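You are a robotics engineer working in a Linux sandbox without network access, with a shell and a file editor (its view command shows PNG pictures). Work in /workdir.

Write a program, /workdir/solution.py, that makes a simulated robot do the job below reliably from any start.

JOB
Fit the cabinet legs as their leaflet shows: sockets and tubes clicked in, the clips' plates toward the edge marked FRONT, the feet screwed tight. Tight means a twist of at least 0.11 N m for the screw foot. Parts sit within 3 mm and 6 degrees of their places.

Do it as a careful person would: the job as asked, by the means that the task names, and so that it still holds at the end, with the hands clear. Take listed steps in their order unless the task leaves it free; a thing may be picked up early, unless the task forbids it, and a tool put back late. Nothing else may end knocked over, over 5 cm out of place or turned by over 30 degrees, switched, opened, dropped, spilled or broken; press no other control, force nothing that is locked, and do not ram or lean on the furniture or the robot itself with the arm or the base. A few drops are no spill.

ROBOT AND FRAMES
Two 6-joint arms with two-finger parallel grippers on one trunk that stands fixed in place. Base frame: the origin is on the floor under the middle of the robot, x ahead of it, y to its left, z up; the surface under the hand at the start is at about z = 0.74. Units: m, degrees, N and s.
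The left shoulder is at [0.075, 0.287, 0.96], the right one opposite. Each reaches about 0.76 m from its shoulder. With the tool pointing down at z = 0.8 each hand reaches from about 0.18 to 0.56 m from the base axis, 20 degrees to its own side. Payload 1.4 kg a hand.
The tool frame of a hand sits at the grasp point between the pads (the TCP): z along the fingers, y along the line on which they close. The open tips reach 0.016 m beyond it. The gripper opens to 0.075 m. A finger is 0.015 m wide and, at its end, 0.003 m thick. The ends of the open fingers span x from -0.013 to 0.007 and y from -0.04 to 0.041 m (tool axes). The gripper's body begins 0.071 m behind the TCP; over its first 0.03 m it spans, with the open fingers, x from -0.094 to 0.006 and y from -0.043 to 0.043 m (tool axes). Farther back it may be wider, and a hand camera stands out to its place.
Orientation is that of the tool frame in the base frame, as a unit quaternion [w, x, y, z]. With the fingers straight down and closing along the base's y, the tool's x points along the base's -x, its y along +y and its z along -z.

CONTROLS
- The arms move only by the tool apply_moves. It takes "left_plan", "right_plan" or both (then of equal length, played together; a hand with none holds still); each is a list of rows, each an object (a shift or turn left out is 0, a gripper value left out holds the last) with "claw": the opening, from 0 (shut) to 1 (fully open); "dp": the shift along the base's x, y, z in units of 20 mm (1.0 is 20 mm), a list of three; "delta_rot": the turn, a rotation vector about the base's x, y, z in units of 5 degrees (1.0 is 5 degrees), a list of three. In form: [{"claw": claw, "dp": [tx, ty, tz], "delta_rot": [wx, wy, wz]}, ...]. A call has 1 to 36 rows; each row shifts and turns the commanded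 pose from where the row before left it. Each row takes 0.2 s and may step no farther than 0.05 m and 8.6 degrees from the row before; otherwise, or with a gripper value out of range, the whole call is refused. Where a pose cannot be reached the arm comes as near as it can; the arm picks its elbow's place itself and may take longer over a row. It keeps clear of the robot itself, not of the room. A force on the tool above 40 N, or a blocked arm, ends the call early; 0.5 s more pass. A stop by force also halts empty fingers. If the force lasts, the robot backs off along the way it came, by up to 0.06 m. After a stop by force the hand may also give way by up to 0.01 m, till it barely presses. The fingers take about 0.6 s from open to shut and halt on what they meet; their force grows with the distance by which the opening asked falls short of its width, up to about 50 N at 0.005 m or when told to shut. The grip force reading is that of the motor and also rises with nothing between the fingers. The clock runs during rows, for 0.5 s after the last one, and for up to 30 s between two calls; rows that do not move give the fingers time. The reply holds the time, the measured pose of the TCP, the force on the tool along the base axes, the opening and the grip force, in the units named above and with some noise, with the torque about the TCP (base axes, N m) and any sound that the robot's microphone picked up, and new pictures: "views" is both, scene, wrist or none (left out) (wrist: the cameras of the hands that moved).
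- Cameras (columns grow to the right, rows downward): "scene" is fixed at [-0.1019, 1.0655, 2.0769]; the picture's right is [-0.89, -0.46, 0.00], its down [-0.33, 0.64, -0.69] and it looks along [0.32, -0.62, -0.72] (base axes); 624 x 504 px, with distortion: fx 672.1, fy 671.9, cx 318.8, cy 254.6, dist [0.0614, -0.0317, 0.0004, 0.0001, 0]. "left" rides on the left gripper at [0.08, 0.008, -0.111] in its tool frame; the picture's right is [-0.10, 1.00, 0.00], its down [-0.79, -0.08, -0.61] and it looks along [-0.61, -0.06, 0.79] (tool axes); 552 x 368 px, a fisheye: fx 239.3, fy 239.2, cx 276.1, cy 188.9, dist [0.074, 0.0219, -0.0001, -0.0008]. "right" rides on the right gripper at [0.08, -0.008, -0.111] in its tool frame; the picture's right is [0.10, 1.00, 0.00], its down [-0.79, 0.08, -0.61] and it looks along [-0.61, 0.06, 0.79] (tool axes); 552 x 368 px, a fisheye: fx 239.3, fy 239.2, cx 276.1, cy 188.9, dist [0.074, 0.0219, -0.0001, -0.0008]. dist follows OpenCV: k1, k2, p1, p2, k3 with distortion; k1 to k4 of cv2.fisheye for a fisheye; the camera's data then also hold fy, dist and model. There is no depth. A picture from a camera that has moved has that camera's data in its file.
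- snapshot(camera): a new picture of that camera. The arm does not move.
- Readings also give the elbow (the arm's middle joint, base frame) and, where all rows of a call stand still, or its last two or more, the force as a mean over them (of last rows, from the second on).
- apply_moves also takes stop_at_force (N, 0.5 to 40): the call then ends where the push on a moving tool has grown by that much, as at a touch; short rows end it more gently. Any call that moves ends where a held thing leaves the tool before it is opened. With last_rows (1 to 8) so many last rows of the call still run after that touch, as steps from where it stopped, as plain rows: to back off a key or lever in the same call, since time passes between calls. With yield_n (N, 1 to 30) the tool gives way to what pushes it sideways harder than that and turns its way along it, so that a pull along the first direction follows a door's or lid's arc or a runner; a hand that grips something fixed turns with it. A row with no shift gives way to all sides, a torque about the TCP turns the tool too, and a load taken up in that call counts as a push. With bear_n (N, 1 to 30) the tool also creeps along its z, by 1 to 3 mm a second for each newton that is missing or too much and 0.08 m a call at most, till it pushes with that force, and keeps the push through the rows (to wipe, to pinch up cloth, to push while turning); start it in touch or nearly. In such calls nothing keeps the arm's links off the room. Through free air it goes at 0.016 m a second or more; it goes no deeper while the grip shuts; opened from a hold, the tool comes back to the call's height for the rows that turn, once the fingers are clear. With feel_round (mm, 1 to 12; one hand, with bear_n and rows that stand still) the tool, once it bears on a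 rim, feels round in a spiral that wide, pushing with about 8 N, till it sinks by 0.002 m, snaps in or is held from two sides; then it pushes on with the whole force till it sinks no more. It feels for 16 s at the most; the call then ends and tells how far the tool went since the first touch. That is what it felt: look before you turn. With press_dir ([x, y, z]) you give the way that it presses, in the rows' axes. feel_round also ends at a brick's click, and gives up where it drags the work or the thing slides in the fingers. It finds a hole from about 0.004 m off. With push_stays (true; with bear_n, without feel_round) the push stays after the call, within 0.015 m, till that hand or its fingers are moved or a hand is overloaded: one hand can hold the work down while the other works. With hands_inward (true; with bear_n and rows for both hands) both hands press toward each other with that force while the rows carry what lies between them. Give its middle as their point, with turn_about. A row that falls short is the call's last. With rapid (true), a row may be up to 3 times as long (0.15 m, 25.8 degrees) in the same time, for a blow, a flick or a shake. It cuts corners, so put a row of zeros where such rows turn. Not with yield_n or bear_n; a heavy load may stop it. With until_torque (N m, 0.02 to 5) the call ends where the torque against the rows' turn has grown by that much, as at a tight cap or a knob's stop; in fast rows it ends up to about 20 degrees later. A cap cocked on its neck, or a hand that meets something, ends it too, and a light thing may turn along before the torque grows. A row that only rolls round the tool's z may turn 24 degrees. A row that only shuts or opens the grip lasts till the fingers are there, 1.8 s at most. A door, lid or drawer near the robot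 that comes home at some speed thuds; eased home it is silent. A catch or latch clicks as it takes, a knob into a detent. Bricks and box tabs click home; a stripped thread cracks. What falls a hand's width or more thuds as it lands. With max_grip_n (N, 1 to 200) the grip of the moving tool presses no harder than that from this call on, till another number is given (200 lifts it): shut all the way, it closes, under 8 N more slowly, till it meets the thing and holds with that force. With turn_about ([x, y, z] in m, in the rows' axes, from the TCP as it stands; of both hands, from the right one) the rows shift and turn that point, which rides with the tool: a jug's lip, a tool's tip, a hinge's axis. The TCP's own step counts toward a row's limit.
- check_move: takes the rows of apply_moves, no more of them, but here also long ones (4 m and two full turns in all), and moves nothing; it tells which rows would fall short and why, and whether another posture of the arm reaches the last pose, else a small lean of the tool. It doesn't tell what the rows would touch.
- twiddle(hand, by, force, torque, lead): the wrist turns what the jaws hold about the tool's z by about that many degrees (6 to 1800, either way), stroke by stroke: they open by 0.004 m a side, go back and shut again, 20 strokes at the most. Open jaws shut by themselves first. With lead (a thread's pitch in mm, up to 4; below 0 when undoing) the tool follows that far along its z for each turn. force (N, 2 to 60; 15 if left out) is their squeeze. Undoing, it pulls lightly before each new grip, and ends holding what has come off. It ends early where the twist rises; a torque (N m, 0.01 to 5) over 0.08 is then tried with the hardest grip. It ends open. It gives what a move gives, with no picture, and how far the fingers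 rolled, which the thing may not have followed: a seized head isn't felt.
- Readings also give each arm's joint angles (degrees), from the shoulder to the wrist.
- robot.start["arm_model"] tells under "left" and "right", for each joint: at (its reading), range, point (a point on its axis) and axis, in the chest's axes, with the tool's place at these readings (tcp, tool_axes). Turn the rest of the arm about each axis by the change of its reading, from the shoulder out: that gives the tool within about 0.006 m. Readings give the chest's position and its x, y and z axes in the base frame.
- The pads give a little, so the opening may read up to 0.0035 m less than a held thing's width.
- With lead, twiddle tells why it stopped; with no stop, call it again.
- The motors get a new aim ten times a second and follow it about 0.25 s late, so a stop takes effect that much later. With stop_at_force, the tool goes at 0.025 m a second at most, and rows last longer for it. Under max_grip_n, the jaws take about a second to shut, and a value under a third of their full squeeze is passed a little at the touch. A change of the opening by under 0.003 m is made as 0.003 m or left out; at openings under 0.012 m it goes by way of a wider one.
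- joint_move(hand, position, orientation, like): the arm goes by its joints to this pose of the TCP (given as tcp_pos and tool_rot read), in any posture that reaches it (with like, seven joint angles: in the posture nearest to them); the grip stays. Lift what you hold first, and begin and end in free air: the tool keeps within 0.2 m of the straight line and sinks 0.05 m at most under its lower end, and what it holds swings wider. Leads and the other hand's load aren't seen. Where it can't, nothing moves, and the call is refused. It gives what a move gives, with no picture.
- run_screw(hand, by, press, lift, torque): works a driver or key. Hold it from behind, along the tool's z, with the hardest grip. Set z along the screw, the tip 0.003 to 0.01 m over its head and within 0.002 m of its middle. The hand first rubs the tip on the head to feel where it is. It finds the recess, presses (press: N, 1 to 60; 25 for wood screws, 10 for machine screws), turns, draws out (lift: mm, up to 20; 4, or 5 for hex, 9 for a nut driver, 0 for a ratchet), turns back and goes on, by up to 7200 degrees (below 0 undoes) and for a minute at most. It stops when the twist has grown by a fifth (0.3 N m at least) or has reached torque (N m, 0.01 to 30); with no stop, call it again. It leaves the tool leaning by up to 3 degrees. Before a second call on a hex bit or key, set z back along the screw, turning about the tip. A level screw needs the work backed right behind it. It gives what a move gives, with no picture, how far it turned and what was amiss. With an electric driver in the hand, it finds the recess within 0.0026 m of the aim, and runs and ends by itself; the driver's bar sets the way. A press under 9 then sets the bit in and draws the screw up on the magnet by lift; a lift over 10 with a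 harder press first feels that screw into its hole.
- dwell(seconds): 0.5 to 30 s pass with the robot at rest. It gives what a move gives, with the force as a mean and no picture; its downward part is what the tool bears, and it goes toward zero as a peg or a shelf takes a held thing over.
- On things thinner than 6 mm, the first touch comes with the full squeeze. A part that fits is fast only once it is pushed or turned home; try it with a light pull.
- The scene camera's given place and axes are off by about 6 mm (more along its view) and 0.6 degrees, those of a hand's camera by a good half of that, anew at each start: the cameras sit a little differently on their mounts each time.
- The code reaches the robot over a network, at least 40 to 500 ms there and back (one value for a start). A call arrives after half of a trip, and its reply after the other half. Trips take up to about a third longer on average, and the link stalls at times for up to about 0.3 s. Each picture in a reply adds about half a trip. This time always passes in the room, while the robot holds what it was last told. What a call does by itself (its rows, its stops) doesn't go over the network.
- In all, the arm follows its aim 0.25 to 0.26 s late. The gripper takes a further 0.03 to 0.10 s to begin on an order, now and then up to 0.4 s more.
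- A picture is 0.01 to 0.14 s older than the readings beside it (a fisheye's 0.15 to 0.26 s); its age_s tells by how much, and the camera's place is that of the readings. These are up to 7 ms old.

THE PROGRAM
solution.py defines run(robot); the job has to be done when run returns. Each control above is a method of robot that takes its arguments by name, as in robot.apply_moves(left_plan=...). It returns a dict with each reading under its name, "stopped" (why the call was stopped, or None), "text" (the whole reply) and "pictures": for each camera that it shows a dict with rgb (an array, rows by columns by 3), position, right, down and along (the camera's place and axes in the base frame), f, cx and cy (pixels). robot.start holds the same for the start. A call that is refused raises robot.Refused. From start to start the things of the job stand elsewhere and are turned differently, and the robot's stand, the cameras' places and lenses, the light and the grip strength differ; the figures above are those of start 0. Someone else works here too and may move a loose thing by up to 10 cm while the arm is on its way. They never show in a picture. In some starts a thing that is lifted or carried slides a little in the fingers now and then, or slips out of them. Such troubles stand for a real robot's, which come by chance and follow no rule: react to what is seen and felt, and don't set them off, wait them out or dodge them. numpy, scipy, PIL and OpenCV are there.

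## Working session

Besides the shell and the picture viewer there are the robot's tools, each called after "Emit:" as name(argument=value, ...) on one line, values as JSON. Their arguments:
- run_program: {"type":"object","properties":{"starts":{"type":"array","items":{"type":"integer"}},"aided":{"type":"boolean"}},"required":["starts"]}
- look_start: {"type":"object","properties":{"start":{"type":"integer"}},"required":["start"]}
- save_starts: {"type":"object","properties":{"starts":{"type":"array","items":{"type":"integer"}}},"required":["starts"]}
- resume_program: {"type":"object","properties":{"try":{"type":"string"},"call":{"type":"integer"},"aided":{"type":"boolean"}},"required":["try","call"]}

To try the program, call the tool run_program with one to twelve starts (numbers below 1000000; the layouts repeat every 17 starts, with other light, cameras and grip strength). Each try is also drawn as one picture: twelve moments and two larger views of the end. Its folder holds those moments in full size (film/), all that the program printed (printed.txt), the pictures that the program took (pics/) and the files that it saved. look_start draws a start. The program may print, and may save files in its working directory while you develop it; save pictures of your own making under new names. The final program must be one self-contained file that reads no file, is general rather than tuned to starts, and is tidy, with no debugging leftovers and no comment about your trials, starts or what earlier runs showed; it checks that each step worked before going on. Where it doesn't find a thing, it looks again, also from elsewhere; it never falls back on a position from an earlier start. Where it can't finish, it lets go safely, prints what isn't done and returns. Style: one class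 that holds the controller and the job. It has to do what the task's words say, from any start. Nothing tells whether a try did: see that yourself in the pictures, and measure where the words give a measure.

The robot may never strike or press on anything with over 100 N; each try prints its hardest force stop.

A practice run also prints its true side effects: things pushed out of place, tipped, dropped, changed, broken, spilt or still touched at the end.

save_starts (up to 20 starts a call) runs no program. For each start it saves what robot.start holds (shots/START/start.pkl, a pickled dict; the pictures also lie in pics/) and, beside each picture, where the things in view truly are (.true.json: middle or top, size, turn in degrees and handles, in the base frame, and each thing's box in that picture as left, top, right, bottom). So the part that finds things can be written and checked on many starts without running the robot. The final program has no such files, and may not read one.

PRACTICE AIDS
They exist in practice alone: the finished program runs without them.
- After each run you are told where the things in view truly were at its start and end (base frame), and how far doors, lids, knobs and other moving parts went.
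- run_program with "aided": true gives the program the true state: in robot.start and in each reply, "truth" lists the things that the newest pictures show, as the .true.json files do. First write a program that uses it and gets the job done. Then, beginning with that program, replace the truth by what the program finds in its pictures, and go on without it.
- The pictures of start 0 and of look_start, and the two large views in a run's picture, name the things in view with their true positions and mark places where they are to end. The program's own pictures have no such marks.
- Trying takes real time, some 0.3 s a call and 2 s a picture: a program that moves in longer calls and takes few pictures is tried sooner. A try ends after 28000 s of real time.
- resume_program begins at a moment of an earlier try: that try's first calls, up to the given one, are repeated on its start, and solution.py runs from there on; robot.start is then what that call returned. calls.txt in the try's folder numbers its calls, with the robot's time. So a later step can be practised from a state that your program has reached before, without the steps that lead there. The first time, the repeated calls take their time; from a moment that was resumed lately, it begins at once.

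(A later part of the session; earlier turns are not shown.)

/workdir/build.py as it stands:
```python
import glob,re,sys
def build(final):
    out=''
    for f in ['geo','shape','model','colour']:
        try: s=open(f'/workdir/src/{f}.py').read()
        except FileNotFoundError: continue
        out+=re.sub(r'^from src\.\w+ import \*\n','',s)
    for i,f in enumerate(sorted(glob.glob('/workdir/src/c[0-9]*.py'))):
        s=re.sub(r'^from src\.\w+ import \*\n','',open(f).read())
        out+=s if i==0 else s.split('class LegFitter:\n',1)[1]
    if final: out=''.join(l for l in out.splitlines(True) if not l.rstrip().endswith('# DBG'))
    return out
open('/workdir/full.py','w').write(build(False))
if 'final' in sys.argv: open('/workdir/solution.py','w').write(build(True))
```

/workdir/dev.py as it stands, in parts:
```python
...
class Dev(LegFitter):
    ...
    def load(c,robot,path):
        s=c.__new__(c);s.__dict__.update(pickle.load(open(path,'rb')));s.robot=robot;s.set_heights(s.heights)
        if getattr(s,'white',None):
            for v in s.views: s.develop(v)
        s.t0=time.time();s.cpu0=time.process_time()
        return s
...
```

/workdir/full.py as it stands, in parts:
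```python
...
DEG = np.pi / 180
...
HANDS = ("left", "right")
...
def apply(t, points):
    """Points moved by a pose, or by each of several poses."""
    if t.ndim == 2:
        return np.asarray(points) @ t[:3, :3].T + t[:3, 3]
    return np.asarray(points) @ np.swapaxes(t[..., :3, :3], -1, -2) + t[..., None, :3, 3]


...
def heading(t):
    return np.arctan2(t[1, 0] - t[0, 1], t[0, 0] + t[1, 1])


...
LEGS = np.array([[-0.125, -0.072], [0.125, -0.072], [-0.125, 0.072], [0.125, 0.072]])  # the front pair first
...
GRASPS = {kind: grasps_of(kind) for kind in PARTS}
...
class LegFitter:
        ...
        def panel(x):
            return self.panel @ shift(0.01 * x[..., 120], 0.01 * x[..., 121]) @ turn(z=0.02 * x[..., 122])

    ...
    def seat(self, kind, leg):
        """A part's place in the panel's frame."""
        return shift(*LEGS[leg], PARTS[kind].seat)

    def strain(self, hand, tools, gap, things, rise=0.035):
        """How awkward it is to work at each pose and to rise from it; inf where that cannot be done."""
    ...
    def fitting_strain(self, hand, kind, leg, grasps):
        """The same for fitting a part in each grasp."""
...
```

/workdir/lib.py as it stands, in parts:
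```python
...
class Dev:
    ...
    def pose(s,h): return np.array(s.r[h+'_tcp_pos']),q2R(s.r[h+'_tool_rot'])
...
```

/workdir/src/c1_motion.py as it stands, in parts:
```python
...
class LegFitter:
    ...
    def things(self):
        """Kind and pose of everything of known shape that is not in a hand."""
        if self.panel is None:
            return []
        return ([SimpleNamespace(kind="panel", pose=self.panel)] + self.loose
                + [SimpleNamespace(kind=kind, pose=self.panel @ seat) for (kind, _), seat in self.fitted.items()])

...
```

```bash
cd /workdir && cat src/c2_sight.py src/colour.py
```

```text
from src.model import *


class LegFitter:

    # ------------------------------------------------------------ pictures and calibration

    def look(self, hand, picture=None):
        """Takes a picture with a hand's camera."""
        if picture is None:
            picture = self.call("snapshot", camera=hand)["pictures"][hand]
        axes = Rotation.from_matrix(np.array([picture["right"], picture["down"], picture["along"]]).T)
        camera = frame(picture["position"], axes.as_matrix())
        self.mounts[hand].append(inverse(self.reading(hand)) @ camera)
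        self.lens[hand] = {key: picture[key] for key in ("model", "f", "fy", "cx", "cy", "dist")}
        self.lens[hand]["size"] = picture["rgb"].shape
        read = frame(self.reading(hand)[:3, 3], (camera @ inverse(self.given_mount(hand)))[:3, :3])
        view = SimpleNamespace(hand=hand, rgb=picture["rgb"], lens=self.lens[hand], q=backward(hand, read),
                               play=self.play[hand], gap=self.gap(hand), seen=None)
        self.place_view(view)
        if self.white:
            self.develop(view)
        self.views.append(view)
        self.looked(view)  # DBG
        return view

    def given_mount(self, hand):
        mounts = np.array(self.mounts[hand])
        return frame(mounts[:, :3, 3].mean(0), Rotation.from_matrix(mounts[:, :3, :3]).mean().as_matrix())

    def mount(self, hand):
        """The camera's true pose in the tool frame."""
        return self.given_mount(hand) @ twist(self.errors[hand][54:])

    def place_view(self, view):
        view.tool = true_tool(view.hand, view.q, view.play, self.errors[view.hand])
        view.pose = view.tool @ self.mount(view.hand)

    def develop(self, view):
        """Works out a picture's colours, and where the robot hides the table in it."""
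        view.edges, view.masks = colour_maps(view.rgb, self.white[view.hand])
        rows, columns = view.rgb.shape[:2]
        ways = rays(view.lens, np.stack(np.meshgrid(np.arange(1, columns, 3), np.arange(1, rows, 3)), -1))
        stand = np.isfinite(first_hit(ROBOT_STAND, view.pose[:3, 3], ways @ view.pose[:3, :3].T))
        stand = cv2.resize(cv2.dilate(stand.astype(np.float32), np.ones((5, 5))), (columns, rows))
        view.blind = np.maximum(stand, hand_mask(view.lens, self.mount(view.hand), view.gap))

    def colours_at(self, views, points):
        """The colours that the pictures show at the points, where the gripper does not hide them."""
        colours = [np.zeros((0, 3))]
        for view in views:
            pixels = project(view.lens, apply(inverse(view.pose), points))
            hidden = sample(hand_mask(view.lens, self.mount(view.hand), view.gap), pixels)
            colours.append(sample(view.rgb, pixels)[hidden < 0.5])
        return np.vstack(colours)

    def balance_colours(self):
        """Takes the panel's top for white."""
        points = apply(self.panel, 0.02 * np.mgrid[-4:5, -3:4, :1].reshape(3, -1).T)
        self.white = {hand: np.median(self.colours_at(self.sightings(hand), points), axis=0) for hand in HANDS}
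        for view in self.views:
            self.develop(view)

    def look_around(self, hand, points, count, earlier=(), lowest=0.86):
        """Yields pictures that show the points from ways that the earlier ones did not."""
        number = 2500
        tools = tool_pose(points[self.random.integers(len(points), size=number)],
                          self.random.uniform(-2.6, 2.6, number), self.random.uniform(-0.35, 0.65, number))
        tools = tools @ shift(self.random.uniform(-0.06, 0.03, number), self.random.normal(0, 0.07, number),
                              -self.random.uniform(0.11, 0.27, number))
        tools = tools[(self.reach(hand, tools) > 7 * DEG) & (tools[:, 2, 3] > lowest)][:400]
        tools = tools[self.clearance(hand, tools, OPEN) > 0.02]
        cameras = np.concatenate([tools @ self.mount(hand)] + [view.pose[None] for view in earlier])
        local = apply(inverse(cameras), points)
        hidden = sample(hand_mask(self.lens[hand], self.mount(hand), OPEN), project(self.lens[hand], local))
        ways = unit(cameras[:, None, :3, 3] - points)
        hidden += [first_hit(ROBOT_STAND, eye, points - eye) < 1 for eye in cameras[:, :3, 3]]
        worth = ((hidden < 0.5) * np.minimum(1, 0.3 / np.linalg.norm(local, axis=-1)) ** 2
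                 * np.clip(4 * (ways[..., 2] - 0.35), 0, 1))
        novelty, untried = np.ones(worth.shape), list(range(len(tools)))

        def count_in(i):
            novelty[:] *= 1 - 0.9 * worth[i] * np.exp(-((ways - ways[i]) ** 2).sum(-1) / 0.25)

        for i in range(len(tools), len(cameras)):
            count_in(i)
        while count and untried:
            best = untried.pop(np.argmax((worth * novelty).sum(1)[untried]))
            if self.travel(hand, tools[best]):
                count_in(best)
                count -= 1
                yield self.look(hand)

    def spots_on_panel(self, view):
        """The dark spots of a picture, and where they would lie at the height of the panel's top."""
        spots = dark_spots(view.rgb)
        ways = rays(view.lens, spots) @ view.pose[:3, :3].T
        spots, ways = spots[ways[:, 2] < -0.15], ways[ways[:, 2] < -0.15]
        return spots, view.pose[:3, 3] + ways * (PANEL_TOP - view.pose[2, 3]) / ways[:, 2:]

    def sight_holes(self, view, panel, groups):
        """Works out the camera's pose over the panel from at least so many of its groups of four holes."""
        camera, (spots, flat) = inverse(panel) @ view.pose, self.spots_on_panel(view)
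        flat = apply(inverse(panel), flat)[:, :2]
        holes, pixels = [], []
        for leg, middle in enumerate(LEGS):
            near = np.flatnonzero(np.linalg.norm(flat - middle, axis=1) < 0.055)[:12]
            for four in map(list, itertools.combinations(near, 4)):
                square = flat[four] - flat[four].mean(0)
                order = 2 * (square[:, 0] > 0) + (square[:, 1] > 0)
                if len(set(order)) == 4 and np.abs(square - PEGS[order]).max() < 0.0055:
                    holes += list(4 * leg + order)
                    pixels += list(spots[four])
                    break
        if len(holes) < 4 * groups:
            return False

        def residuals(x):
            return (project(view.lens, apply(inverse(camera @ twist(x)), HOLES[holes])) - pixels).reshape(len(x), -1)

        x, information = gauss_newton(residuals, np.zeros(6), 8)
        if not np.sqrt(np.mean(residuals(x[None]) ** 2)) < 0.35:
            return False
        view.seen, view.doubt = camera @ twist(x), np.linalg.inv(information) * 0.15 ** 2
        view.holes = holes, np.array(pixels)  # DBG
        return True

    def panel_guesses(self, view):
        """Poses of the panel, but for half a turn, that would explain three groups of spots in a picture."""
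        flat = self.spots_on_panel(view)[1]
        groups = np.unique(np.linalg.norm(flat[:, None] - flat, axis=-1) < 0.05, axis=0)
        for corner, long, short in itertools.permutations([flat[g].mean(0) for g in groups if g.sum() == 4], 3):
            sides = np.linalg.norm([long - corner, short - corner], axis=1) / (2 * LEGS[3])
            if np.abs(sides - 1).max() < 0.25:
                yield frame((long + short) / 2) @ turn(z=np.arctan2(*(long - corner)[1::-1]))

    def sightings(self, hand):
        return [view for view in self.views if view.hand == hand and view.seen is not None]

    def find_panel(self):
        ground = MAP[30:90:6, 90:200:6].reshape(-1, 3)
        searches = [self.look_around(hand, ground, 4) for hand in HANDS * 3]
        for view in itertools.chain(list(self.views), *searches):
            if any(self.sight_holes(view, guess, 3) for guess in self.panel_guesses(view)):
                found = view.pose @ inverse(view.seen)
                self.panel = shift(*found[:2, 3], PANEL_TOP) @ turn(z=heading(found))
                self.fit_errors()
                self.set_heights(np.where(MAP[..., 0] > self.panel[0, 3] + 0.2, 1.05, 0.85))
                return True
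        return False

    def calibrate(self, hand):
        """Takes pictures of the holes from many postures, to which the arm's errors are fitted."""
        for view in self.look_around(hand, apply(self.panel, HOLES), 24):
            guesses = [guess @ turn(z=np.pi * round((heading(self.panel) - heading(guess)) / np.pi))
                       for guess in self.panel_guesses(view)]
            if any(self.sight_holes(view, guess, 2) for guess in guesses + [self.panel]):
                self.fit_errors()
            if len(self.sightings(hand)) >= 11:
                break
        return len(self.sightings(hand)) >= 5

    def face_front(self):
        """Turns the panel's frame so that the blue label lies at its front edge; tells whether that is plain."""
        blue = []
        for side in (self.panel, self.panel @ turn(z=np.pi)):
            seen = self.colours_at(self.views, apply(side, LABEL))
            blue.append(np.median((seen[:, 2] - seen[:, 0]) / (seen[:, 2] + seen[:, 0] + 1)) if len(seen) else np.nan)
        self.log("blue", blue)  # DBG
        if blue[1] > blue[0]:
            self.panel = self.panel @ turn(z=np.pi)
            for view in self.sightings("left") + self.sightings("right"):  # DBG
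                view.seen = turn(z=np.pi) @ view.seen  # DBG
        return abs(blue[0] - blue[1]) > 0.08

    def fit_errors(self):
        sightings = {}
        for hand in HANDS:
            views = self.sightings(hand)
            if views:
                q, mount = np.array([view.q for view in views]), self.given_mount(hand)
                shaken = forward(hand, q[:, None] + np.diag([0.05, 0.04, 0.04, 0.07, 0.08, 0.12]) * DEG)
                shake = untwist(inverse(forward(hand, q) @ mount)[:, None] @ shaken @ mount)
                doubt = (np.array([view.doubt for view in views]) + np.swapaxes(shake, 1, 2) @ shake
                         + np.diag([0.0002] * 3 + [0.03 * DEG] * 3) ** 2)
                sightings[hand] = (q, np.array([view.play for view in views]), gravity_torques(hand, q), mount,
                                   np.array([view.seen for view in views]), np.linalg.inv(np.linalg.cholesky(doubt)))

        def panel(x):
            return self.panel @ shift(0.01 * x[..., 120], 0.01 * x[..., 121]) @ turn(z=0.02 * x[..., 122])

        def errors(x, hand):
            return ERROR_MEAN + ERROR_SPREAD * (x[..., :60] if hand == "left" else x[..., 60:120])

        def residuals(x):
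            terms = [x[:, :120], 0.01 * x[:, 120:]]
            for hand, (q, play, torques, mount, seen, weight) in sightings.items():
                e = errors(x, hand)[:, None]
                cameras = true_tool(hand, q, play, e, torques) @ mount @ twist(e[..., 54:])
                misses = untwist(inverse(cameras) @ panel(x)[:, None] @ seen)
                terms.append((weight @ misses[..., None]).reshape(len(x), -1))
            return np.hstack(terms)

        start = np.concatenate([(self.errors[hand] - ERROR_MEAN) / ERROR_SPREAD for hand in HANDS] + [np.zeros(3)])
        x, _ = gauss_newton(residuals, start, 4)
        self.calibrated = np.sqrt(np.mean(residuals(x[None])[0, 123:] ** 2)), np.linalg.norm(x[:120])  # DBG
        self.errors, self.panel = {hand: errors(x, hand) for hand in HANDS}, panel(x)
        for view in self.views:
            self.place_view(view)

    def survey(self, hand):
        """Takes pictures of the table on a hand's side of the panel."""
        side = 1 if hand == "left" else -1
        ground = MAP[18:125:7, ::7].reshape(-1, 3)
        across = side * (ground[:, 1] - self.panel[1, 3])
        ground = ground[(across > 0.12) & (across < 0.5)]
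        return list(self.look_around(hand, ground, 9, self.views))
from src.model import *


# ---------------------------------------------------------------- colours

def colour_maps(rgb, white):
    """For each colour of thing, an image that rises across its outline, and one that says where it is."""
    rgb = rgb.astype(np.float32) / white.astype(np.float32)
    red, green, blue = np.moveaxis(rgb, -1, 0)
    light, greenness = rgb.mean(2), cv2.GaussianBlur(green - (red + blue) / 2, (0, 0), 0.8)
    table = (greenness > 0.06 * light) & (greenness < 0.14 * light) & (light > 0.25)
    gain = 0.6 / np.percentile(light[table], 60) if table.sum() > 4000 else 1.0
    light, greenness, redness, warmth = (np.float32(gain) * a for a in (light, greenness, red - green, red - blue))
    edges = {"light": light, "grey": light + 3 * greenness + 1.5 * np.maximum(redness - 0.05, 0),
             "orange": 0.6 - redness, "wood": 0.6 - warmth, "white": 1.2 - light + 5 * greenness}
    light, greenness, redness, warmth, grey = (
        cv2.GaussianBlur(a, (0, 0), 0.8) for a in (light, greenness, redness, warmth, edges["grey"]))
    level = light + 0.05
    masks = {"grey": (0.56 - grey) / 0.14, "orange": (redness / level - 0.25) / 0.2,
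             "wood": np.minimum(warmth / level - 0.18, 0.3 - redness / level) / 0.08,
             "white": np.minimum((light - 0.4) / 0.1, (0.065 - greenness / level) / 0.02),
             "green": np.minimum((light - 0.15) / 0.1, (greenness / level - 0.045) / 0.02)}
    return edges, np.clip(np.stack([masks[colour] for colour in COLOURS], -1), 0, 1)
```

```bash
cd /workdir && cat src/c3_find.py src/shape.py; cat solution.py p1.py
```

```text
from src.colour import *


class LegFitter:

    # ------------------------------------------------------------ finding things

    def worth(self, view, points):
        """How well a picture shows the points, and their pixels."""
        local = apply(inverse(view.pose).astype(points.dtype), points)
        pixels, far = project(view.lens, local), np.linalg.norm(local, axis=-1)
        steep = np.clip(4 * ((view.pose[2, 3] - points[..., 2]) / far - 0.3), 0, 1)
        return (sample(view.blind, pixels) < 0.5) * np.minimum(1, 0.3 / far) ** 2 * steep, pixels

    def best_views(self, views, thing, count):
        points = apply(thing.pose, SURFACES[thing.kind][::3])
        worth = np.array([self.worth(view, points)[0].mean() for view in views])
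        return [views[i] for i in np.argsort(-worth)[:count] if worth[i] > 0.1]

    def contour(self, view, thing, others, pegs=False):
        """Points of a thing's outline that a picture should show, the image's normals there, and which are rings."""
        camera, eye = inverse(view.pose), view.pose[:3, 3]
        solids = [box((-170.2, 170.2), (-118.3, 118.3), (-0.5, 0))] if thing.kind == "panel" else SOLIDS[thing.kind]
        step = 0.006 if thing.kind in ("panel", "block") else 0.0025
        points, along, away, inner = outline(solids, RINGS.get(thing.kind, []), apply(inverse(thing.pose), eye), step)
        keep = points[:, 2] > 0.0089 if thing.kind == "socket" and not pegs else np.full(len(points), True)
        keep &= points[:, 2] < 0.0089 if pegs else True
        points, along, away = (apply(thing.pose, p) for p in (points, points + 1e-4 * along, points + 0.002 * away))
        pixels, along_px, away_px = (project(view.lens, apply(camera, p)) for p in (points, along, away))
        normals = unit(along_px - pixels)[:, ::-1] * [1, -1]
        normals *= np.sign(((away_px - pixels) * normals).sum(1))[:, None]
        keep &= sample(view.blind, pixels) < 0.5
        for other in others:
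            if other is not thing and np.linalg.norm(other.pose[:2, 3] - thing.pose[:2, 3]) < 0.3:
                local = inverse(other.pose)
                hit = first_hit(SOLIDS[other.kind], apply(local, eye), (away - eye) @ local[:3, :3].T)
                keep &= hit > np.where((COLOUR[other.kind] == COLOUR[thing.kind]) & ~inner, 1e6, 0.995)
        return points[keep], normals[keep], inner[keep]

    def fit(self, things, views, spread, about=None, others=(), span=6, within=1.0):
        """The rigid move that best lays the things' outlines on the pictures' edges, and the share of them
        that then lie on an edge. The spread says how far it may shift and turn, in the given frame.
        Besides, all edges may lie a little in or out, and each of several pictures a little aside."""
        about = frame(things[0].pose[:3, 3]) if about is None else about
        spread = np.concatenate([spread, [0.25], np.full(2 * len(views), 0.8 * (len(views) > 1))]) + 1e-9
        x, support, hessian = np.zeros(len(spread)), 0.0, np.diag(spread ** -2)
        for spans in ((span, span / 2 + 1), (3, 2, 2)):
            move = about @ twist(x[:6]) @ inverse(about)
            moved = [SimpleNamespace(kind=thing.kind, pose=move @ thing.pose) for thing in things]
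            contours = [(i, COLOUR[thing.kind], *self.contour(view, thing, moved + list(others)))
                        for i, view in enumerate(views) for thing in moved]
            near = [np.linalg.norm(contour[2][:, :2] - about[:2, 3], axis=1) < within for contour in contours]
            contours = [(i, colour, *(a[k] for a in arrays)) for (i, colour, *arrays), k in zip(contours, near)
                        if k.sum() > 3]
            for width in spans if contours else ():
                moves = about @ twist(x[:6] + np.vstack([np.zeros(6), 1e-5 * np.eye(6)])) @ inverse(move @ about)
                hessian, gradient, met = np.diag(spread ** -2), -x / spread ** 2, []
                for i, colour, points, normals, inner in contours:
                    view, jacobian = views[i], np.zeros((len(points), len(x)))
                    pixels = project(view.lens, apply(inverse(view.pose) @ moves, points))
                    jacobian[:, :6] = ((pixels[1:] - pixels[0]) * normals).sum(-1).T / 1e-5
                    jacobian[:, 6], jacobian[:, 7 + 2 * i:9 + 2 * i] = ~inner, normals
                    pixels = pixels[0] + (jacobian[:, 6:] @ x[6:])[:, None] * normals
                    offsets, strength = edge_offsets(view.edges[colour], pixels, normals, width)
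                    if inner.any():
                        offsets[inner], strength[inner] = edge_offsets(view.edges["light"], pixels[inner],
                                                                       normals[inner], width)
                    strength = np.clip(strength / 0.25, 0, 1)
                    weight = strength ** 2 / (1 + (3 * offsets / width) ** 2) ** 2
                    hessian += jacobian.T @ (weight[:, None] * jacobian)
                    gradient += jacobian.T @ (weight * offsets)
                    met.append(strength * np.exp(-0.5 * (offsets / 0.7) ** 2))
                x = x + np.linalg.solve(hessian, gradient)
                support = np.concatenate(met).sum() / (sum(map(len, met)) + 10)
        self.fitted_by = x[:7], np.sqrt(np.diag(np.linalg.inv(hessian)))[:7]  # DBG
        return about @ twist(x[:6]) @ inverse(about), support

    def refine(self, thing, views, others=(), lean=0.03):
        """Fits a loose thing to the pictures that show it best; tells how well it fits."""
        views = self.best_views(views, thing, 8)
        middle = frame(apply(thing.pose, SURFACES[thing.kind].mean(0)))
        heading_counts = thing.kind in ("clip", "block") or abs(thing.pose[2, 2]) < 0.95
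        move, support = self.fit([thing], views, [0.005, 0.005, 0.001, lean, lean, 0.15 * heading_counts], middle,
                                 [other for other in others if other is not thing])
        thing.pose, thing.support = move @ thing.pose, support * min(1.0, len(views) / 3)
        return thing.support

    def votes(self, views):
        """For each point, the share of the pictures that show each colour there, and the pictures' weight."""
        total, weight = np.zeros(SPACE.shape[:-1] + (len(COLOURS),), np.float32), np.zeros(SPACE.shape[:-1], np.float32)
        for view in views:
            near = self.worth(view, SPACE[:, :, 0])[0] + self.worth(view, SPACE[:, :, -1])[0] > 0.2
            worth, pixels = self.worth(view, SPACE[near])
            total[near] += worth[..., None] * sample(view.masks, pixels)
            weight[near] += worth
        return total / (weight[..., None] + 0.05), weight

    def map_table(self, votes, weight):
        """Works out the table's outline from where its colour shows at its height."""
        green = ndimage.binary_opening((votes[:, :, 0, -1] > 0.6) & (weight[:, :, 0] > 0.5), iterations=2)
        self.table = ConvexHull(MAP[green][:, :2]).equations

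    def on_table(self, points):
        """How far inside the table's outline points lie."""
        return -(points[..., :2] @ self.table[:, :2].T + self.table[:, 2]).max(-1)

    def proposals(self, kind, votes):
        """Poses in which a thing's shape matches the votes for its colour, the best first."""
        filled = np.clip((votes[..., COLOURS.index(COLOUR[kind])] - 0.45) / 0.45, 0, 1)
        filled *= self.on_table(SPACE[:, :, :1]) > -0.005
        half = int(np.ptp(SURFACES[kind], axis=0).max() * 0.75 / CELL) + 3
        cells = CELL * (np.moveaxis(np.mgrid[-half:half + 1, -half:half + 1, :SPACE.shape[2]], 0, -1) + UP / 2)
        over = distance(SOLIDS["panel"], apply(inverse(self.panel), SPACE[:, :, 1])) < 0
        filled[over] = np.pad(filled[over][:, 3:-1] * 0.4 + filled[over][:, 4:] * 0.6, ((0, 0), (0, 4)))
        found = []
        for rest, count in RESTS[kind]:
            poses, scores = turn(z=np.arange(count) * 2 * np.pi / count) @ rest, []
            for pose in poses:
                depth = distance(SOLIDS[kind], apply(inverse(pose), cells))
                inside, shell = depth < 0, (depth > 0.004) & (depth < 0.011)
                kernel = (inside / inside.sum() - 0.8 * shell / shell.sum()).astype(np.float32)
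                scores.append(sum(cv2.filter2D(filled[:, :, z], -1, kernel[:, :, z])
                                  for z in np.flatnonzero(kernel.any((0, 1)))))
            scores = np.array(scores)
            peaks = (scores == ndimage.maximum_filter(scores, (max(count // 3, 1), 7, 7), mode="wrap")) & (scores > 0.45)
            for i, a, b in np.argwhere(peaks):
                place = SPACE[a, b, 0, :2].astype(float)
                found.append(SimpleNamespace(kind=kind, pose=shift(*place, PANEL_TOP if over[a, b] else TABLE) @ poses[i], score=scores[i, a, b]))
        return sorted(found, key=lambda thing: -thing.score)

    def overlap(self, a, b):
        """Whether two things would lie in each other."""
        if np.linalg.norm(a.pose[:3, 3] - b.pose[:3, 3]) > 0.25:
            return False
        if {a.kind, b.kind} == {"foot", "block"}:
            foot, block = (a, b) if a.kind == "foot" else (b, a)
            return distance(SOLIDS["block"], apply(inverse(block.pose) @ foot.pose, [0, 0, 0.031])) < 0
        return any(distance(SOLIDS[p.kind], apply(inverse(p.pose) @ q.pose, CORES[q.kind])).min() < -0.003
                   for p, q in ((a, b), (b, a)))

    def missing(self, kind):
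        present = self.things() + [load for load in self.held.values() if load]
        return COUNTS[kind] - sum(thing.kind == kind for thing in present)

    def find_things(self, views, votes):
        """Adds the missing things that the pictures show to the loose ones."""
        def fits_in(thing):
            return self.missing(thing.kind) and not any(self.overlap(thing, other) for other in self.things())

        old = len(self.loose)
        for kinds in (["block"], ORDER):
            found = [thing for kind in filter(self.missing, kinds)
                     for thing in list(filter(fits_in, self.proposals(kind, votes)))[:120]]
            for least in (0.55, 0.4):
                found = [thing for thing in found if fits_in(thing) and self.refine(thing, views, self.things()) > 0.25]
                for thing in sorted(found, key=lambda thing: -thing.support):
                    if thing.support > least and fits_in(thing):
                        self.loose.append(thing)
        for thing in self.loose[old:]:
            self.refine(thing, views, self.things(), lean=0.06)
            if thing.kind == "socket":
                self.find_pegs(thing, self.best_views(views, thing, 20), self.things(), np.arange(0, 90, 3) * DEG)

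    def find_pegs(self, socket, views, others, turns):
        """Turns a socket about its axis to where the pictures show its pegs; tells how plainly they do."""
        start, scores = socket.pose, []
        for angle in turns:
            socket.pose, met = start @ turn(z=angle), [np.zeros(5)]
            for view in views:
                points, normals, _ = self.contour(view, socket, others, pegs=True)
                if len(points):
                    offsets, strength = edge_offsets(view.edges["grey"], self.worth(view, points)[1], normals, 2)
                    met.append(np.clip(strength / 0.25, 0, 1) * np.exp(-0.5 * offsets ** 2))
            scores.append(np.concatenate(met).mean())
        scores = ndimage.gaussian_filter1d(scores, 1.0, mode="wrap")
        socket.pose = start @ turn(z=turns[scores.argmax()])
        return scores.max()

    def map_heights(self, votes, weight):
        """Maps the pale things that are not part of the job, and all that the pictures have not shown to be free."""
        white, green = votes[..., COLOURS.index("white")], votes[..., COLOURS.index("green")]
        known = np.any([distance(SOLIDS[thing.kind], apply(inverse(thing.pose), SPACE[:, :, :10:3])).min(2)
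                        < (0.012 if thing.kind in PARTS else 0.025) for thing in self.things()], axis=0)
        unknown = ~known & (self.on_table(MAP) > 0.01)
        tops = (((white > 0.55) & (green < 0.2) & (weight > 0.8))[:, :, :13] * np.arange(1, 14)).max(2) * unknown
        labels, _ = ndimage.label(ndimage.binary_closing(tops > 0, iterations=2))
        large = (labels > 0) & (np.bincount(labels.ravel())[labels] > 14)
        heights = TABLE + large * (CELL * ndimage.maximum_filter(tops, 7) + 0.018)
        hidden = ((green[:, :, 0] < 0.3) & unknown) | (weight[:, :, 0] < 0.2)
        hidden = ndimage.binary_opening(np.pad(hidden, 8, "edge"), np.ones((13, 13)))[8:-8, 8:-8]
        heights[hidden] = np.where(MAP[hidden][:, 0] > self.panel[0, 3] + 0.12, 1.05, 0.83)
        self.set_heights(heights)

    def assembly(self):
        return [thing for thing in self.things() if not any(thing is other for other in self.loose)]

    def shift_panel(self, move):
        moved = move @ self.panel
        self.panel = shift(*moved[:2, 3], PANEL_TOP) @ turn(z=heading(moved))

    def track_panel(self, views, others=()):
        """Follows the loose panel, with what is fitted to it; tells whether the pictures show it plainly."""
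        for span in (9, 4):
            move, support = self.fit(self.assembly(), views, [0.008, 0.008, 0.001, 0.003, 0.003, 0.04],
                                     others=self.loose + list(others), span=span)
            self.log("panel", round(support, 2), self.brief())  # DBG
            if support < 0.3:
                return False
            self.shift_panel(move)
        return True

    def regain_panel(self, views, votes):
        """Finds the panel by its colour after it has been moved."""
        white = (votes[:, :, 3, COLOURS.index("white")] > 0.5).astype(np.float32)
        cells = CELL * np.moveaxis(np.mgrid[-45:46, -45:46, -1:0], 0, -1)[:, :, 0]
        near, before, best = np.linalg.norm(MAP - self.panel[:3, 3], axis=-1) < 0.15, self.panel, -np.inf
        for yaw in heading(before) + np.arange(-45, 46, 2) * DEG:
            depth = distance(SOLIDS["panel"], apply(turn(z=-yaw), cells))
            kernel = (depth <= 0) * 1.0 - (depth > 0) * (depth < 0.015)
            scores = cv2.filter2D(white, -1, kernel) * near
            if scores.max() > best:
                best, self.panel = scores.max(), shift(*MAP[scores == scores.max()][0, :2], PANEL_TOP) @ turn(z=yaw)
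        if not self.track_panel(views):
            self.panel = before

    def notice(self, view):
        """Gives up the loose things in whose place a picture shows the bare table."""
        for thing in list(self.loose):
            middle = SURFACES[thing.kind].mean(0)
            worth, pixels = self.worth(view, apply(thing.pose, CORES[thing.kind] * 0.8 + 0.2 * middle))
            colours = dict(zip(COLOURS, worth @ sample(view.masks, pixels) / (worth.sum() + 1e-6)))
            if worth.mean() > 0.5 and colours[COLOUR[thing.kind]] < 0.15 and colours["green"] > 0.7:
                self.log("gone", thing.kind, thing.pose[:3, 3], colours)  # DBG
                self.forget(thing)

    def forget(self, thing):
        self.loose = [other for other in self.loose if other is not thing]
        self.doubtful = thing.pose[:3, 3]

    def search(self):
        """Looks over the table, first where something was lost, till all things are placed again."""
        place, self.doubtful, views = self.doubtful, None, []
        for radius, count in ((0.17, 6), (0.3, 5), (1.0, 9)):
            ground = MAP[::6, ::6].reshape(-1, 3)
            ground = ground[(self.on_table(ground) > 0) & (np.linalg.norm(ground - place, axis=1) < radius)
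                            & (np.abs(ground[:, 1] - self.middle()) < 0.55) & (ground[:, 0] < 0.74)]
            for hand in [HANDS[int(place[1] < -0.02)]] if radius < 0.2 else HANDS:
                near = ground[np.linalg.norm(ground - ARM_BASE[hand], axis=1) < 0.72]
                views += self.look_around(hand, near, count, views) if len(near) else []
            votes, _ = self.votes(views)
            if self.best_views(views, self.assembly()[0], 1) and not self.track_panel(views):
                self.regain_panel(views, votes)
            for thing in list(self.loose):
                trial = SimpleNamespace(kind=thing.kind, pose=thing.pose)
                others = [other for other in self.things() if other is not thing]
                if len(self.best_views(views, thing, 3)) == 3:
                    if self.refine(trial, views, others) > 0.4:
                        thing.pose = trial.pose
                    else:
                        self.forget(thing)
            self.find_things(views, votes)
            self.doubtful = None
            self.log("search", radius, len(views), {kind: self.missing(kind) for kind in COUNTS})  # DBG
            if not any(map(self.missing, ORDER)):
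                return
from src.geo import *


# ---------------------------------------------------------------- shapes

def cylinder(radius, low, high, bore=0.0, x=0.0, y=0.0):
    return ("cylinder", x / 1000, y / 1000, radius / 1000, bore / 1000, low / 1000, high / 1000)


def box(x, y, z):
    return ("box", np.array([x[0], y[0], z[0]]) / 1000, np.array([x[1], y[1], z[1]]) / 1000)


def first_hit(solids, eye, direction):
    """How far along each direction from the eye the solids are first met; inf for a miss."""
    direction = np.where(np.abs(direction) < 1e-9, 1e-9, direction)
    nearest = np.full(direction.shape[:-1], np.inf)
    for solid in solids:
        if solid[0] == "box":
            a, b = (solid[1] - eye) / direction, (solid[2] - eye) / direction
            enter, leave = np.minimum(a, b).max(-1), np.maximum(a, b).min(-1)
        else:
            _, x, y, radius, bore, low, high = solid
            flat = direction[..., 0] ** 2 + direction[..., 1] ** 2
            middle = ((x - eye[0]) * direction[..., 0] + (y - eye[1]) * direction[..., 1]) / flat
            miss = ((x - eye[0]) ** 2 + (y - eye[1]) ** 2) / flat - middle ** 2
            half, hollow = (np.sqrt(np.maximum(r * r / flat - miss, 0)) for r in (radius, bore))
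            a, b = (low - eye[2]) / direction[..., 2], (high - eye[2]) / direction[..., 2]
            enter, leave = np.maximum(middle - half, np.minimum(a, b)), np.minimum(middle + half, np.maximum(a, b))
            enter = np.where(np.abs(enter - middle) < hollow, middle + hollow, enter)
        nearest = np.where((enter < leave) & (enter > 0), np.minimum(nearest, enter), nearest)
    return nearest


def outline(solids, rings, eye, step):
    """Points on the edges that the eye sees, their tangents, the way to the background, and which
    of them lie on the rings (round edges on a top face, darker inside)."""
    pieces = []

    def line(a, b, outward):
        n = max(2, int(np.linalg.norm(b - a) / step))
        pieces.append((a + (b - a) * ((np.arange(n) + 0.5) / n)[:, None], np.tile(unit(b - a), (n, 1)),
                       np.tile(outward, (n, 1)), np.zeros(n, bool)))

    def circle(middle, radius):
        a = np.linspace(0, 2 * np.pi, max(12, int(2 * np.pi * radius / step)), endpoint=False)
        radial = np.stack([np.cos(a), np.sin(a), 0 * a], 1)
        return middle + radius * radial, np.cross(UP, radial), radial

    for solid in solids:
        if solid[0] == "box":
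            for along, a, b in itertools.product(range(3), (1, 2), (1, 2)):
                i, j = (along + 1) % 3, (along + 2) % 3
                start, end, outward = solid[1].copy(), solid[2].copy(), np.zeros(3)
                start[i] = end[i] = solid[a][i]
                start[j] = end[j] = solid[b][j]
                outward[i], outward[j] = 2 * a - 3, 2 * b - 3
                if (outward[i] * (eye[i] - start[i]) > 0) != (outward[j] * (eye[j] - start[j]) > 0):
                    line(start, end, unit(outward))
            continue
        _, x, y, radius, bore, low, high = solid
        for (z, cap), (r, side) in itertools.product(((low, -1), (high, 1)), ((radius, 1), (bore, -1))):
            if r > 0:
                points, tangents, radial = circle(np.array([x, y, z]), r)
                keep = (side * (radial * (eye - points)).sum(1) > 0) != (cap * (eye[2] - z) > 0)
                pieces.append((points[keep], tangents[keep], unit(side * radial + cap * UP)[keep],
                               np.zeros(keep.sum(), bool)))
        distance = np.hypot(eye[0] - x, eye[1] - y)
        if distance > 1.05 * radius:
            for a in np.arctan2(eye[1] - y, eye[0] - x) + np.array([1, -1]) * np.arccos(radius / distance):
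                radial = np.array([np.cos(a), np.sin(a), 0])
                line(radius * radial + [x, y, low], radius * radial + [x, y, high], radial)
    for radius, middle in rings:
        if unit(eye - middle)[2] > 0.3:
            points, tangents, radial = circle(middle, radius)
            pieces.append((points, tangents, radial, np.ones(len(points), bool)))
    points, tangents, outward, inner = (np.concatenate(p) for p in zip(*pieces))
    sight = unit(points - eye)
    away = unit(np.cross(sight, tangents))
    away *= np.sign((away * outward).sum(1))[:, None]
    clear = np.isinf(first_hit(solids, eye, points + 0.3 * step * away - eye))
    keep = np.where(inner, True, clear)
    return points[keep], tangents[keep], away[keep], inner[keep]


def edge_offsets(image, at, normal, span):
    """Where along each normal the image rises most, and by what share of its level there."""
    steps = np.arange(-span - 1, span + 1.01, 0.5)
    line = at[:, None] + steps[:, None] * normal[:, None]
    side = normal[:, None, ::-1] * [1, -1]
    profile = (sample(image, line) + sample(image, line + side) + sample(image, line - side)) / 3
    rise = profile[:, 4:] - profile[:, :-4]
    steps = steps[2:-2]
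    best = np.argmax((rise * np.exp(-0.5 * (steps / (0.9 * span)) ** 2))[:, 1:-1], 1) + 1
    rows = np.arange(len(at))
    for _ in range(2):
        best = np.clip(best + (rise[rows, best + 1] > rise[rows, best]) - (rise[rows, best - 1] > rise[rows, best]),
                       1, len(steps) - 2)
    a, b, c = rise[rows, best - 1], rise[rows, best], rise[rows, best + 1]
    peak = (b >= a) & (b >= c)
    return (steps[best] + 0.25 * np.clip((a - c) / np.minimum(a - 2 * b + c, -1e-6), -2, 2),
            b * peak / (np.abs(profile[rows, best + 2]) + 0.1))
import sys;sys.path.insert(0,'/workdir')
from dev import *
def run(robot):
    s=Dev(robot)
    ok=s.find_panel();s.log('panel',ok,len(s.views),s.panel is not None and (s.panel[:3,3],heading(s.panel)/DEG))
    for h in HANDS:
        ok=s.calibrate(h);s.log('cal',h,ok,len(s.views),s.calibrated);s.survey(h)
    s.log(s.face_front(),s.panel[:3,3],heading(s.panel)/DEG);s.save()
from dev import *
import glob
def truth(s):
    out=[]
    for t in s.truths:
        k=[k for k in RESTS if k in t['name'].split()[-1]]
        if k: out.append(SimpleNamespace(kind=k[0],c=apply(s.map,np.array(t['centre'])),tilt=t['tilt'],yaw=t['yaw']+heading(s.map)/DEG))
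    return out
def centre(t):
    S=SURFACES[t.kind];return apply(t.pose,(S.min(0)+S.max(0))/2)
if __name__=='__main__':
  for st in sys.argv[1:]:
    s=Dev.load(None,f'sets/{st}.pkl');s.balance_colours();T=truth(s);t0=time.time()
    V,W=s.votes(s.views,SPACE);s.map_table(V,W)
    for kind in RESTS:
        t0=time.time();P=s.proposals(kind,V,SPACE,lambda p:TABLE);t1=time.time()
        for p in P[:40]: s.refine(p,s.views)
        print(kind,len(P),'%.1f %.1f'%(t1-t0,time.time()-t1))
        for i,p in enumerate(P[:40]):
            t=min(T,key=lambda t:np.linalg.norm(t.c-centre(p)));d=np.linalg.norm(t.c-centre(p));tilt=np.arccos(p.pose[2,2])/DEG
            ok=t.kind==kind and d<.006 and abs(tilt-t.tilt)<10
            if ok or p.support>.4: print('  ','OK' if ok else '--',i,'%.2f %.2f'%(p.score,p.support),t.kind,t.tilt,'%.0f d%.1f'%(tilt,d*1e3))
```

View /workdir/start0/pics/000_scene.png

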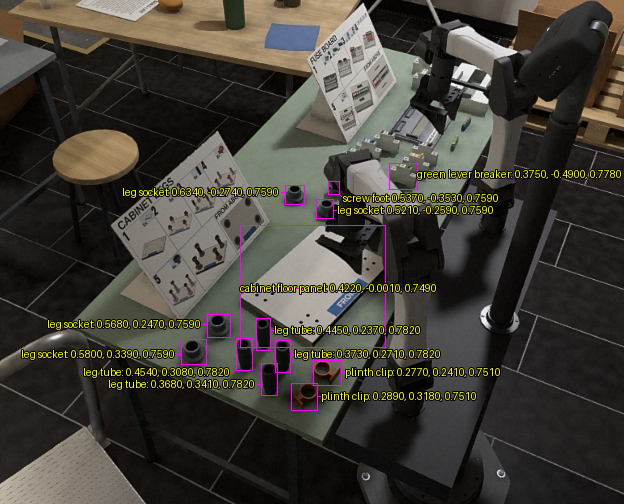

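```bash
cd /workdir; cat mont.py; ls; ls sets
```

```text
import cv2,sys,numpy as np
def mont(files,out,cols=3,scale=1.0,gamma=1.0):
    ims=[]
    for f in files:
        im=cv2.imread(f) if isinstance(f,str) else f
        if gamma!=1: im=(255*(im/255.)**gamma).astype(np.uint8)
        im=cv2.resize(im,None,fx=scale,fy=scale,interpolation=cv2.INTER_CUBIC if scale>1 else cv2.INTER_AREA)
        if isinstance(f,str): cv2.putText(im,f.split('/')[-1][:-4],(3,14),0,.5,(0,255,255),1)
        ims.append(im)
    h=max(i.shape[0] for i in ims);w=max(i.shape[1] for i in ims)
    rows=(len(ims)+cols-1)//cols
    o=np.zeros((rows*h,min(cols,len(ims))*w,3),np.uint8)
    for k,i in enumerate(ims): o[k//cols*h:k//cols*h+i.shape[0],k%cols*w:k%cols*w+i.shape[1]]=i
    cv2.imwrite(out,o)
if __name__=='__main__':
    mont(sys.argv[4:],'/workdir/pics/m.png',int(sys.argv[1]),float(sys.argv[2]),float(sys.argv[3]))
__pycache__
a.txt
b.txt
build.py
cal.pkl
cal1.py
cal2.py
cal3.py
cal4.py
cal5.py
cal6.py
col1.py
col2.py
col3.py
core0.py
core1.py
cv1.py
dev.py
dims.py
dims2.py
fake.py
full.py
grip1.py
holes.py
k1.py
kin.py
lib.py
mont.py
p1.py
p2.py
p3.py
p4.py
p5.py
pics
prep_sets.py
runs
selfc.py
sets
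shots
solution.py
src
start0
tab.py
34.pkl
35.pkl
36.pkl
37.pkl
38.pkl
39.pkl
40.pkl
41.pkl
43.pkl
44.pkl
45.pkl
49.pkl
f34.pkl
f35.pkl
f36.pkl
f37.pkl
f38.pkl
f39.pkl
f40.pkl
f41.pkl
f43.pkl
f44.pkl
f45.pkl
f49.pkl
```

```bash
cd /workdir && python3 build.py && cat > p6.py <<'E'
from p1 import *
def lean(G): return np.arctan2(-G[...,2,0],-G[...,2,2])/DEG
for st in sys.argv[1:]:
    s=Dev.load(None,f'sets/f{st}.pkl')
    s.loose=[t for t in s.loose if t.kind not in('socket','tube')]
    for k in('socket','tube'):
        for l in range(4): s.fitted[k,l]=s.seat(k,l)
    print(st,'panel',s.panel[:2,3],'%.0f'%(heading(s.panel)/DEG))
    G,F=GRASPS['clip']
    az=(np.arctan2(G[:,1,1],G[:,0,1])/DEG).round()
    if st==sys.argv[1]:
        for a in np.unique(az): print('   az',a,lean(G[az==a]).round().astype(int).tolist())
    for leg in(0,1):
        for h in HANDS:
            c=s.fitting_strain(h,'clip',leg,G);ok=np.isfinite(c)
            print('  leg',leg,apply(s.panel,[*LEGS[leg],0])[:2].round(2),h,ok.sum(),'%.1f'%c.min(),sorted(set(az[ok].astype(int).tolist())))
    for t in s.loose:
        if t.kind=='clip':
            for h in HANDS:
                c=s.strain(h,t.pose@G,.06,[o for o in s.things() if o is not t]);ok=np.isfinite(c)
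                print('  clip',t.pose[:3,3].round(3),'%.0f'%(heading(t.pose)/DEG),round(t.pose[2,2],2),h,ok.sum(),'%.1f'%c.min(),sorted(set(az[ok].astype(int).tolist())))
E
python3 p6.py 37 38 40 41
```

```text
37 panel [0.4358 0.0002] 97
   az -165.0 [-150, -140, -130, -120, -110, -100, -90, -80, -70, -60, -50, -40, -30, -20, -10, 0, 10, 20, 30, 40]
   az -150.0 [-150, -140, -130, -120, -110, -100, -90, -80, -70, -60, -50, -40, -30, -20, -10, 0, 10, 20, 30]
   az -135.0 [-90]
   az -45.0 [90]
   az -30.0 [-150, 0, 10, 20, 30, 40, 50, 60, 70, 80, 90, 100, 110, 120, 130, 140, 150]
   az -15.0 [-150, -140, -130, 0, 10, 20, 30, 40, 50, 60, 70, 80, 90, 100, 110, 120, 130, 140, 150]
   az 0.0 [-150, -140, -130, -120, -110, -100, -90, -80, -70, -60, -50, -40, -30, -20, -10, 0, 10, 20, 30, 40, 50, 60, 70, 80, 90, 100, 110, 120, 130, 140, 150]
   az 15.0 [-150, -140, -130, 0, 10, 20, 30, 40, 50, 60, 70, 80, 90, 100, 110, 120, 130, 140, 150]
   az 30.0 [-150, 0, 10, 20, 30, 40, 50, 60, 70, 80, 90, 100, 110, 120, 130, 140, 150]
   az 45.0 [90]
   az 135.0 [-90]
   az 150.0 [-150, -140, -130, -120, -110, -100, -90, -80, -70, -60, -50, -40, -30, -20, -10, 0, 10, 20, 30]
   az 165.0 [-150, -140, -130, -120, -110, -100, -90, -80, -70, -60, -50, -40, -30, -20, -10, 0, 10, 20, 30, 40]
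   az 180.0 [-150, -140, -130, -120, -110, -100, -90, -80, -70, -60, -50, -40, -30, -20, -10, 0, 10, 20, 30, 40, 50, 60, 70, 80, 90, 100, 110, 120, 130, 140, 150]
  leg 0 [ 0.52 -0.12] left 1 2.6 [-30]
  leg 0 [ 0.52 -0.12] right 16 0.3 [-30, -15, 0, 15, 30]
  leg 1 [0.49 0.13] left 18 0.0 [-30, -15, 0, 15, 30]
  leg 1 [0.49 0.13] right 1 2.6 [30]
  clip [0.263 0.348 0.74 ] -75 1.0 left 2 0.3 [-165, -150]
  clip [0.263 0.348 0.74 ] -75 1.0 right 0 inf []
  clip [0.276 0.259 0.74 ] -118 1.0 left 7 0.3 [-165, -150, 150, 165, 180]
  clip [0.276 0.259 0.74 ] -118 1.0 right 0 inf []
38 panel [ 0.4158 -0.1636] 89
  leg 0 [ 0.49 -0.29] left 0 inf []
  leg 0 [ 0.49 -0.29] right 18 0.0 [-30, -15, 0, 15, 30]
  leg 1 [ 0.49 -0.04] left 4 1.2 [-30, -15, 15]
  leg 1 [ 0.49 -0.04] right 12 0.3 [-30, -15, 0, 15, 30, 150]
  clip [0.224 0.028 0.74 ] -92 1.0 left 0 inf []
  clip [0.224 0.028 0.74 ] -92 1.0 right 0 inf []
  clip [0.252 0.177 0.74 ] -70 1.0 left 3 0.3 [-165, 165, 180]
  clip [0.252 0.177 0.74 ] -70 1.0 right 0 inf []
40 panel [ 0.391  -0.0525] -82
  leg 0 [0.3  0.06] left 28 0.0 [-165, -150, 15, 30, 150, 165, 180]
  leg 0 [0.3  0.06] right 24 0.0 [-165, -150, -30, -15, 150, 165, 180]
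  leg 1 [ 0.34 -0.19] left 2 1.1 [150, 165]
  leg 1 [ 0.34 -0.19] right 28 0.0 [-165, -150, 150, 165, 180]
  clip [0.254 0.189 0.74 ] -100 1.0 left 2 0.4 [150, 165]
  clip [0.254 0.189 0.74 ] -100 1.0 right 0 inf []
  clip [0.215 0.296 0.741] -25 1.0 left 15 0.2 [-165, 150, 165, 180]
  clip [0.215 0.296 0.741] -25 1.0 right 0 inf []
41 panel [ 0.4461 -0.1001] -91
  leg 0 [0.38 0.03] left 28 0.0 [-165, -150, 30, 150, 165, 180]
  leg 0 [0.38 0.03] right 28 0.0 [-165, -150, -30, -15, 150, 165, 180]
  leg 1 [ 0.37 -0.22] left 0 inf []
  leg 1 [ 0.37 -0.22] right 28 0.0 [-165, -150, 150, 165, 180]
  clip [0.293 0.232 0.74 ] -65 1.0 left 0 inf []
  clip [0.293 0.232 0.74 ] -65 1.0 right 0 inf []
  clip [0.332 0.112 0.74 ] -89 1.0 left 3 0.7 [-165, -150, 30]
  clip [0.332 0.112 0.74 ] -89 1.0 right 0 inf []
```

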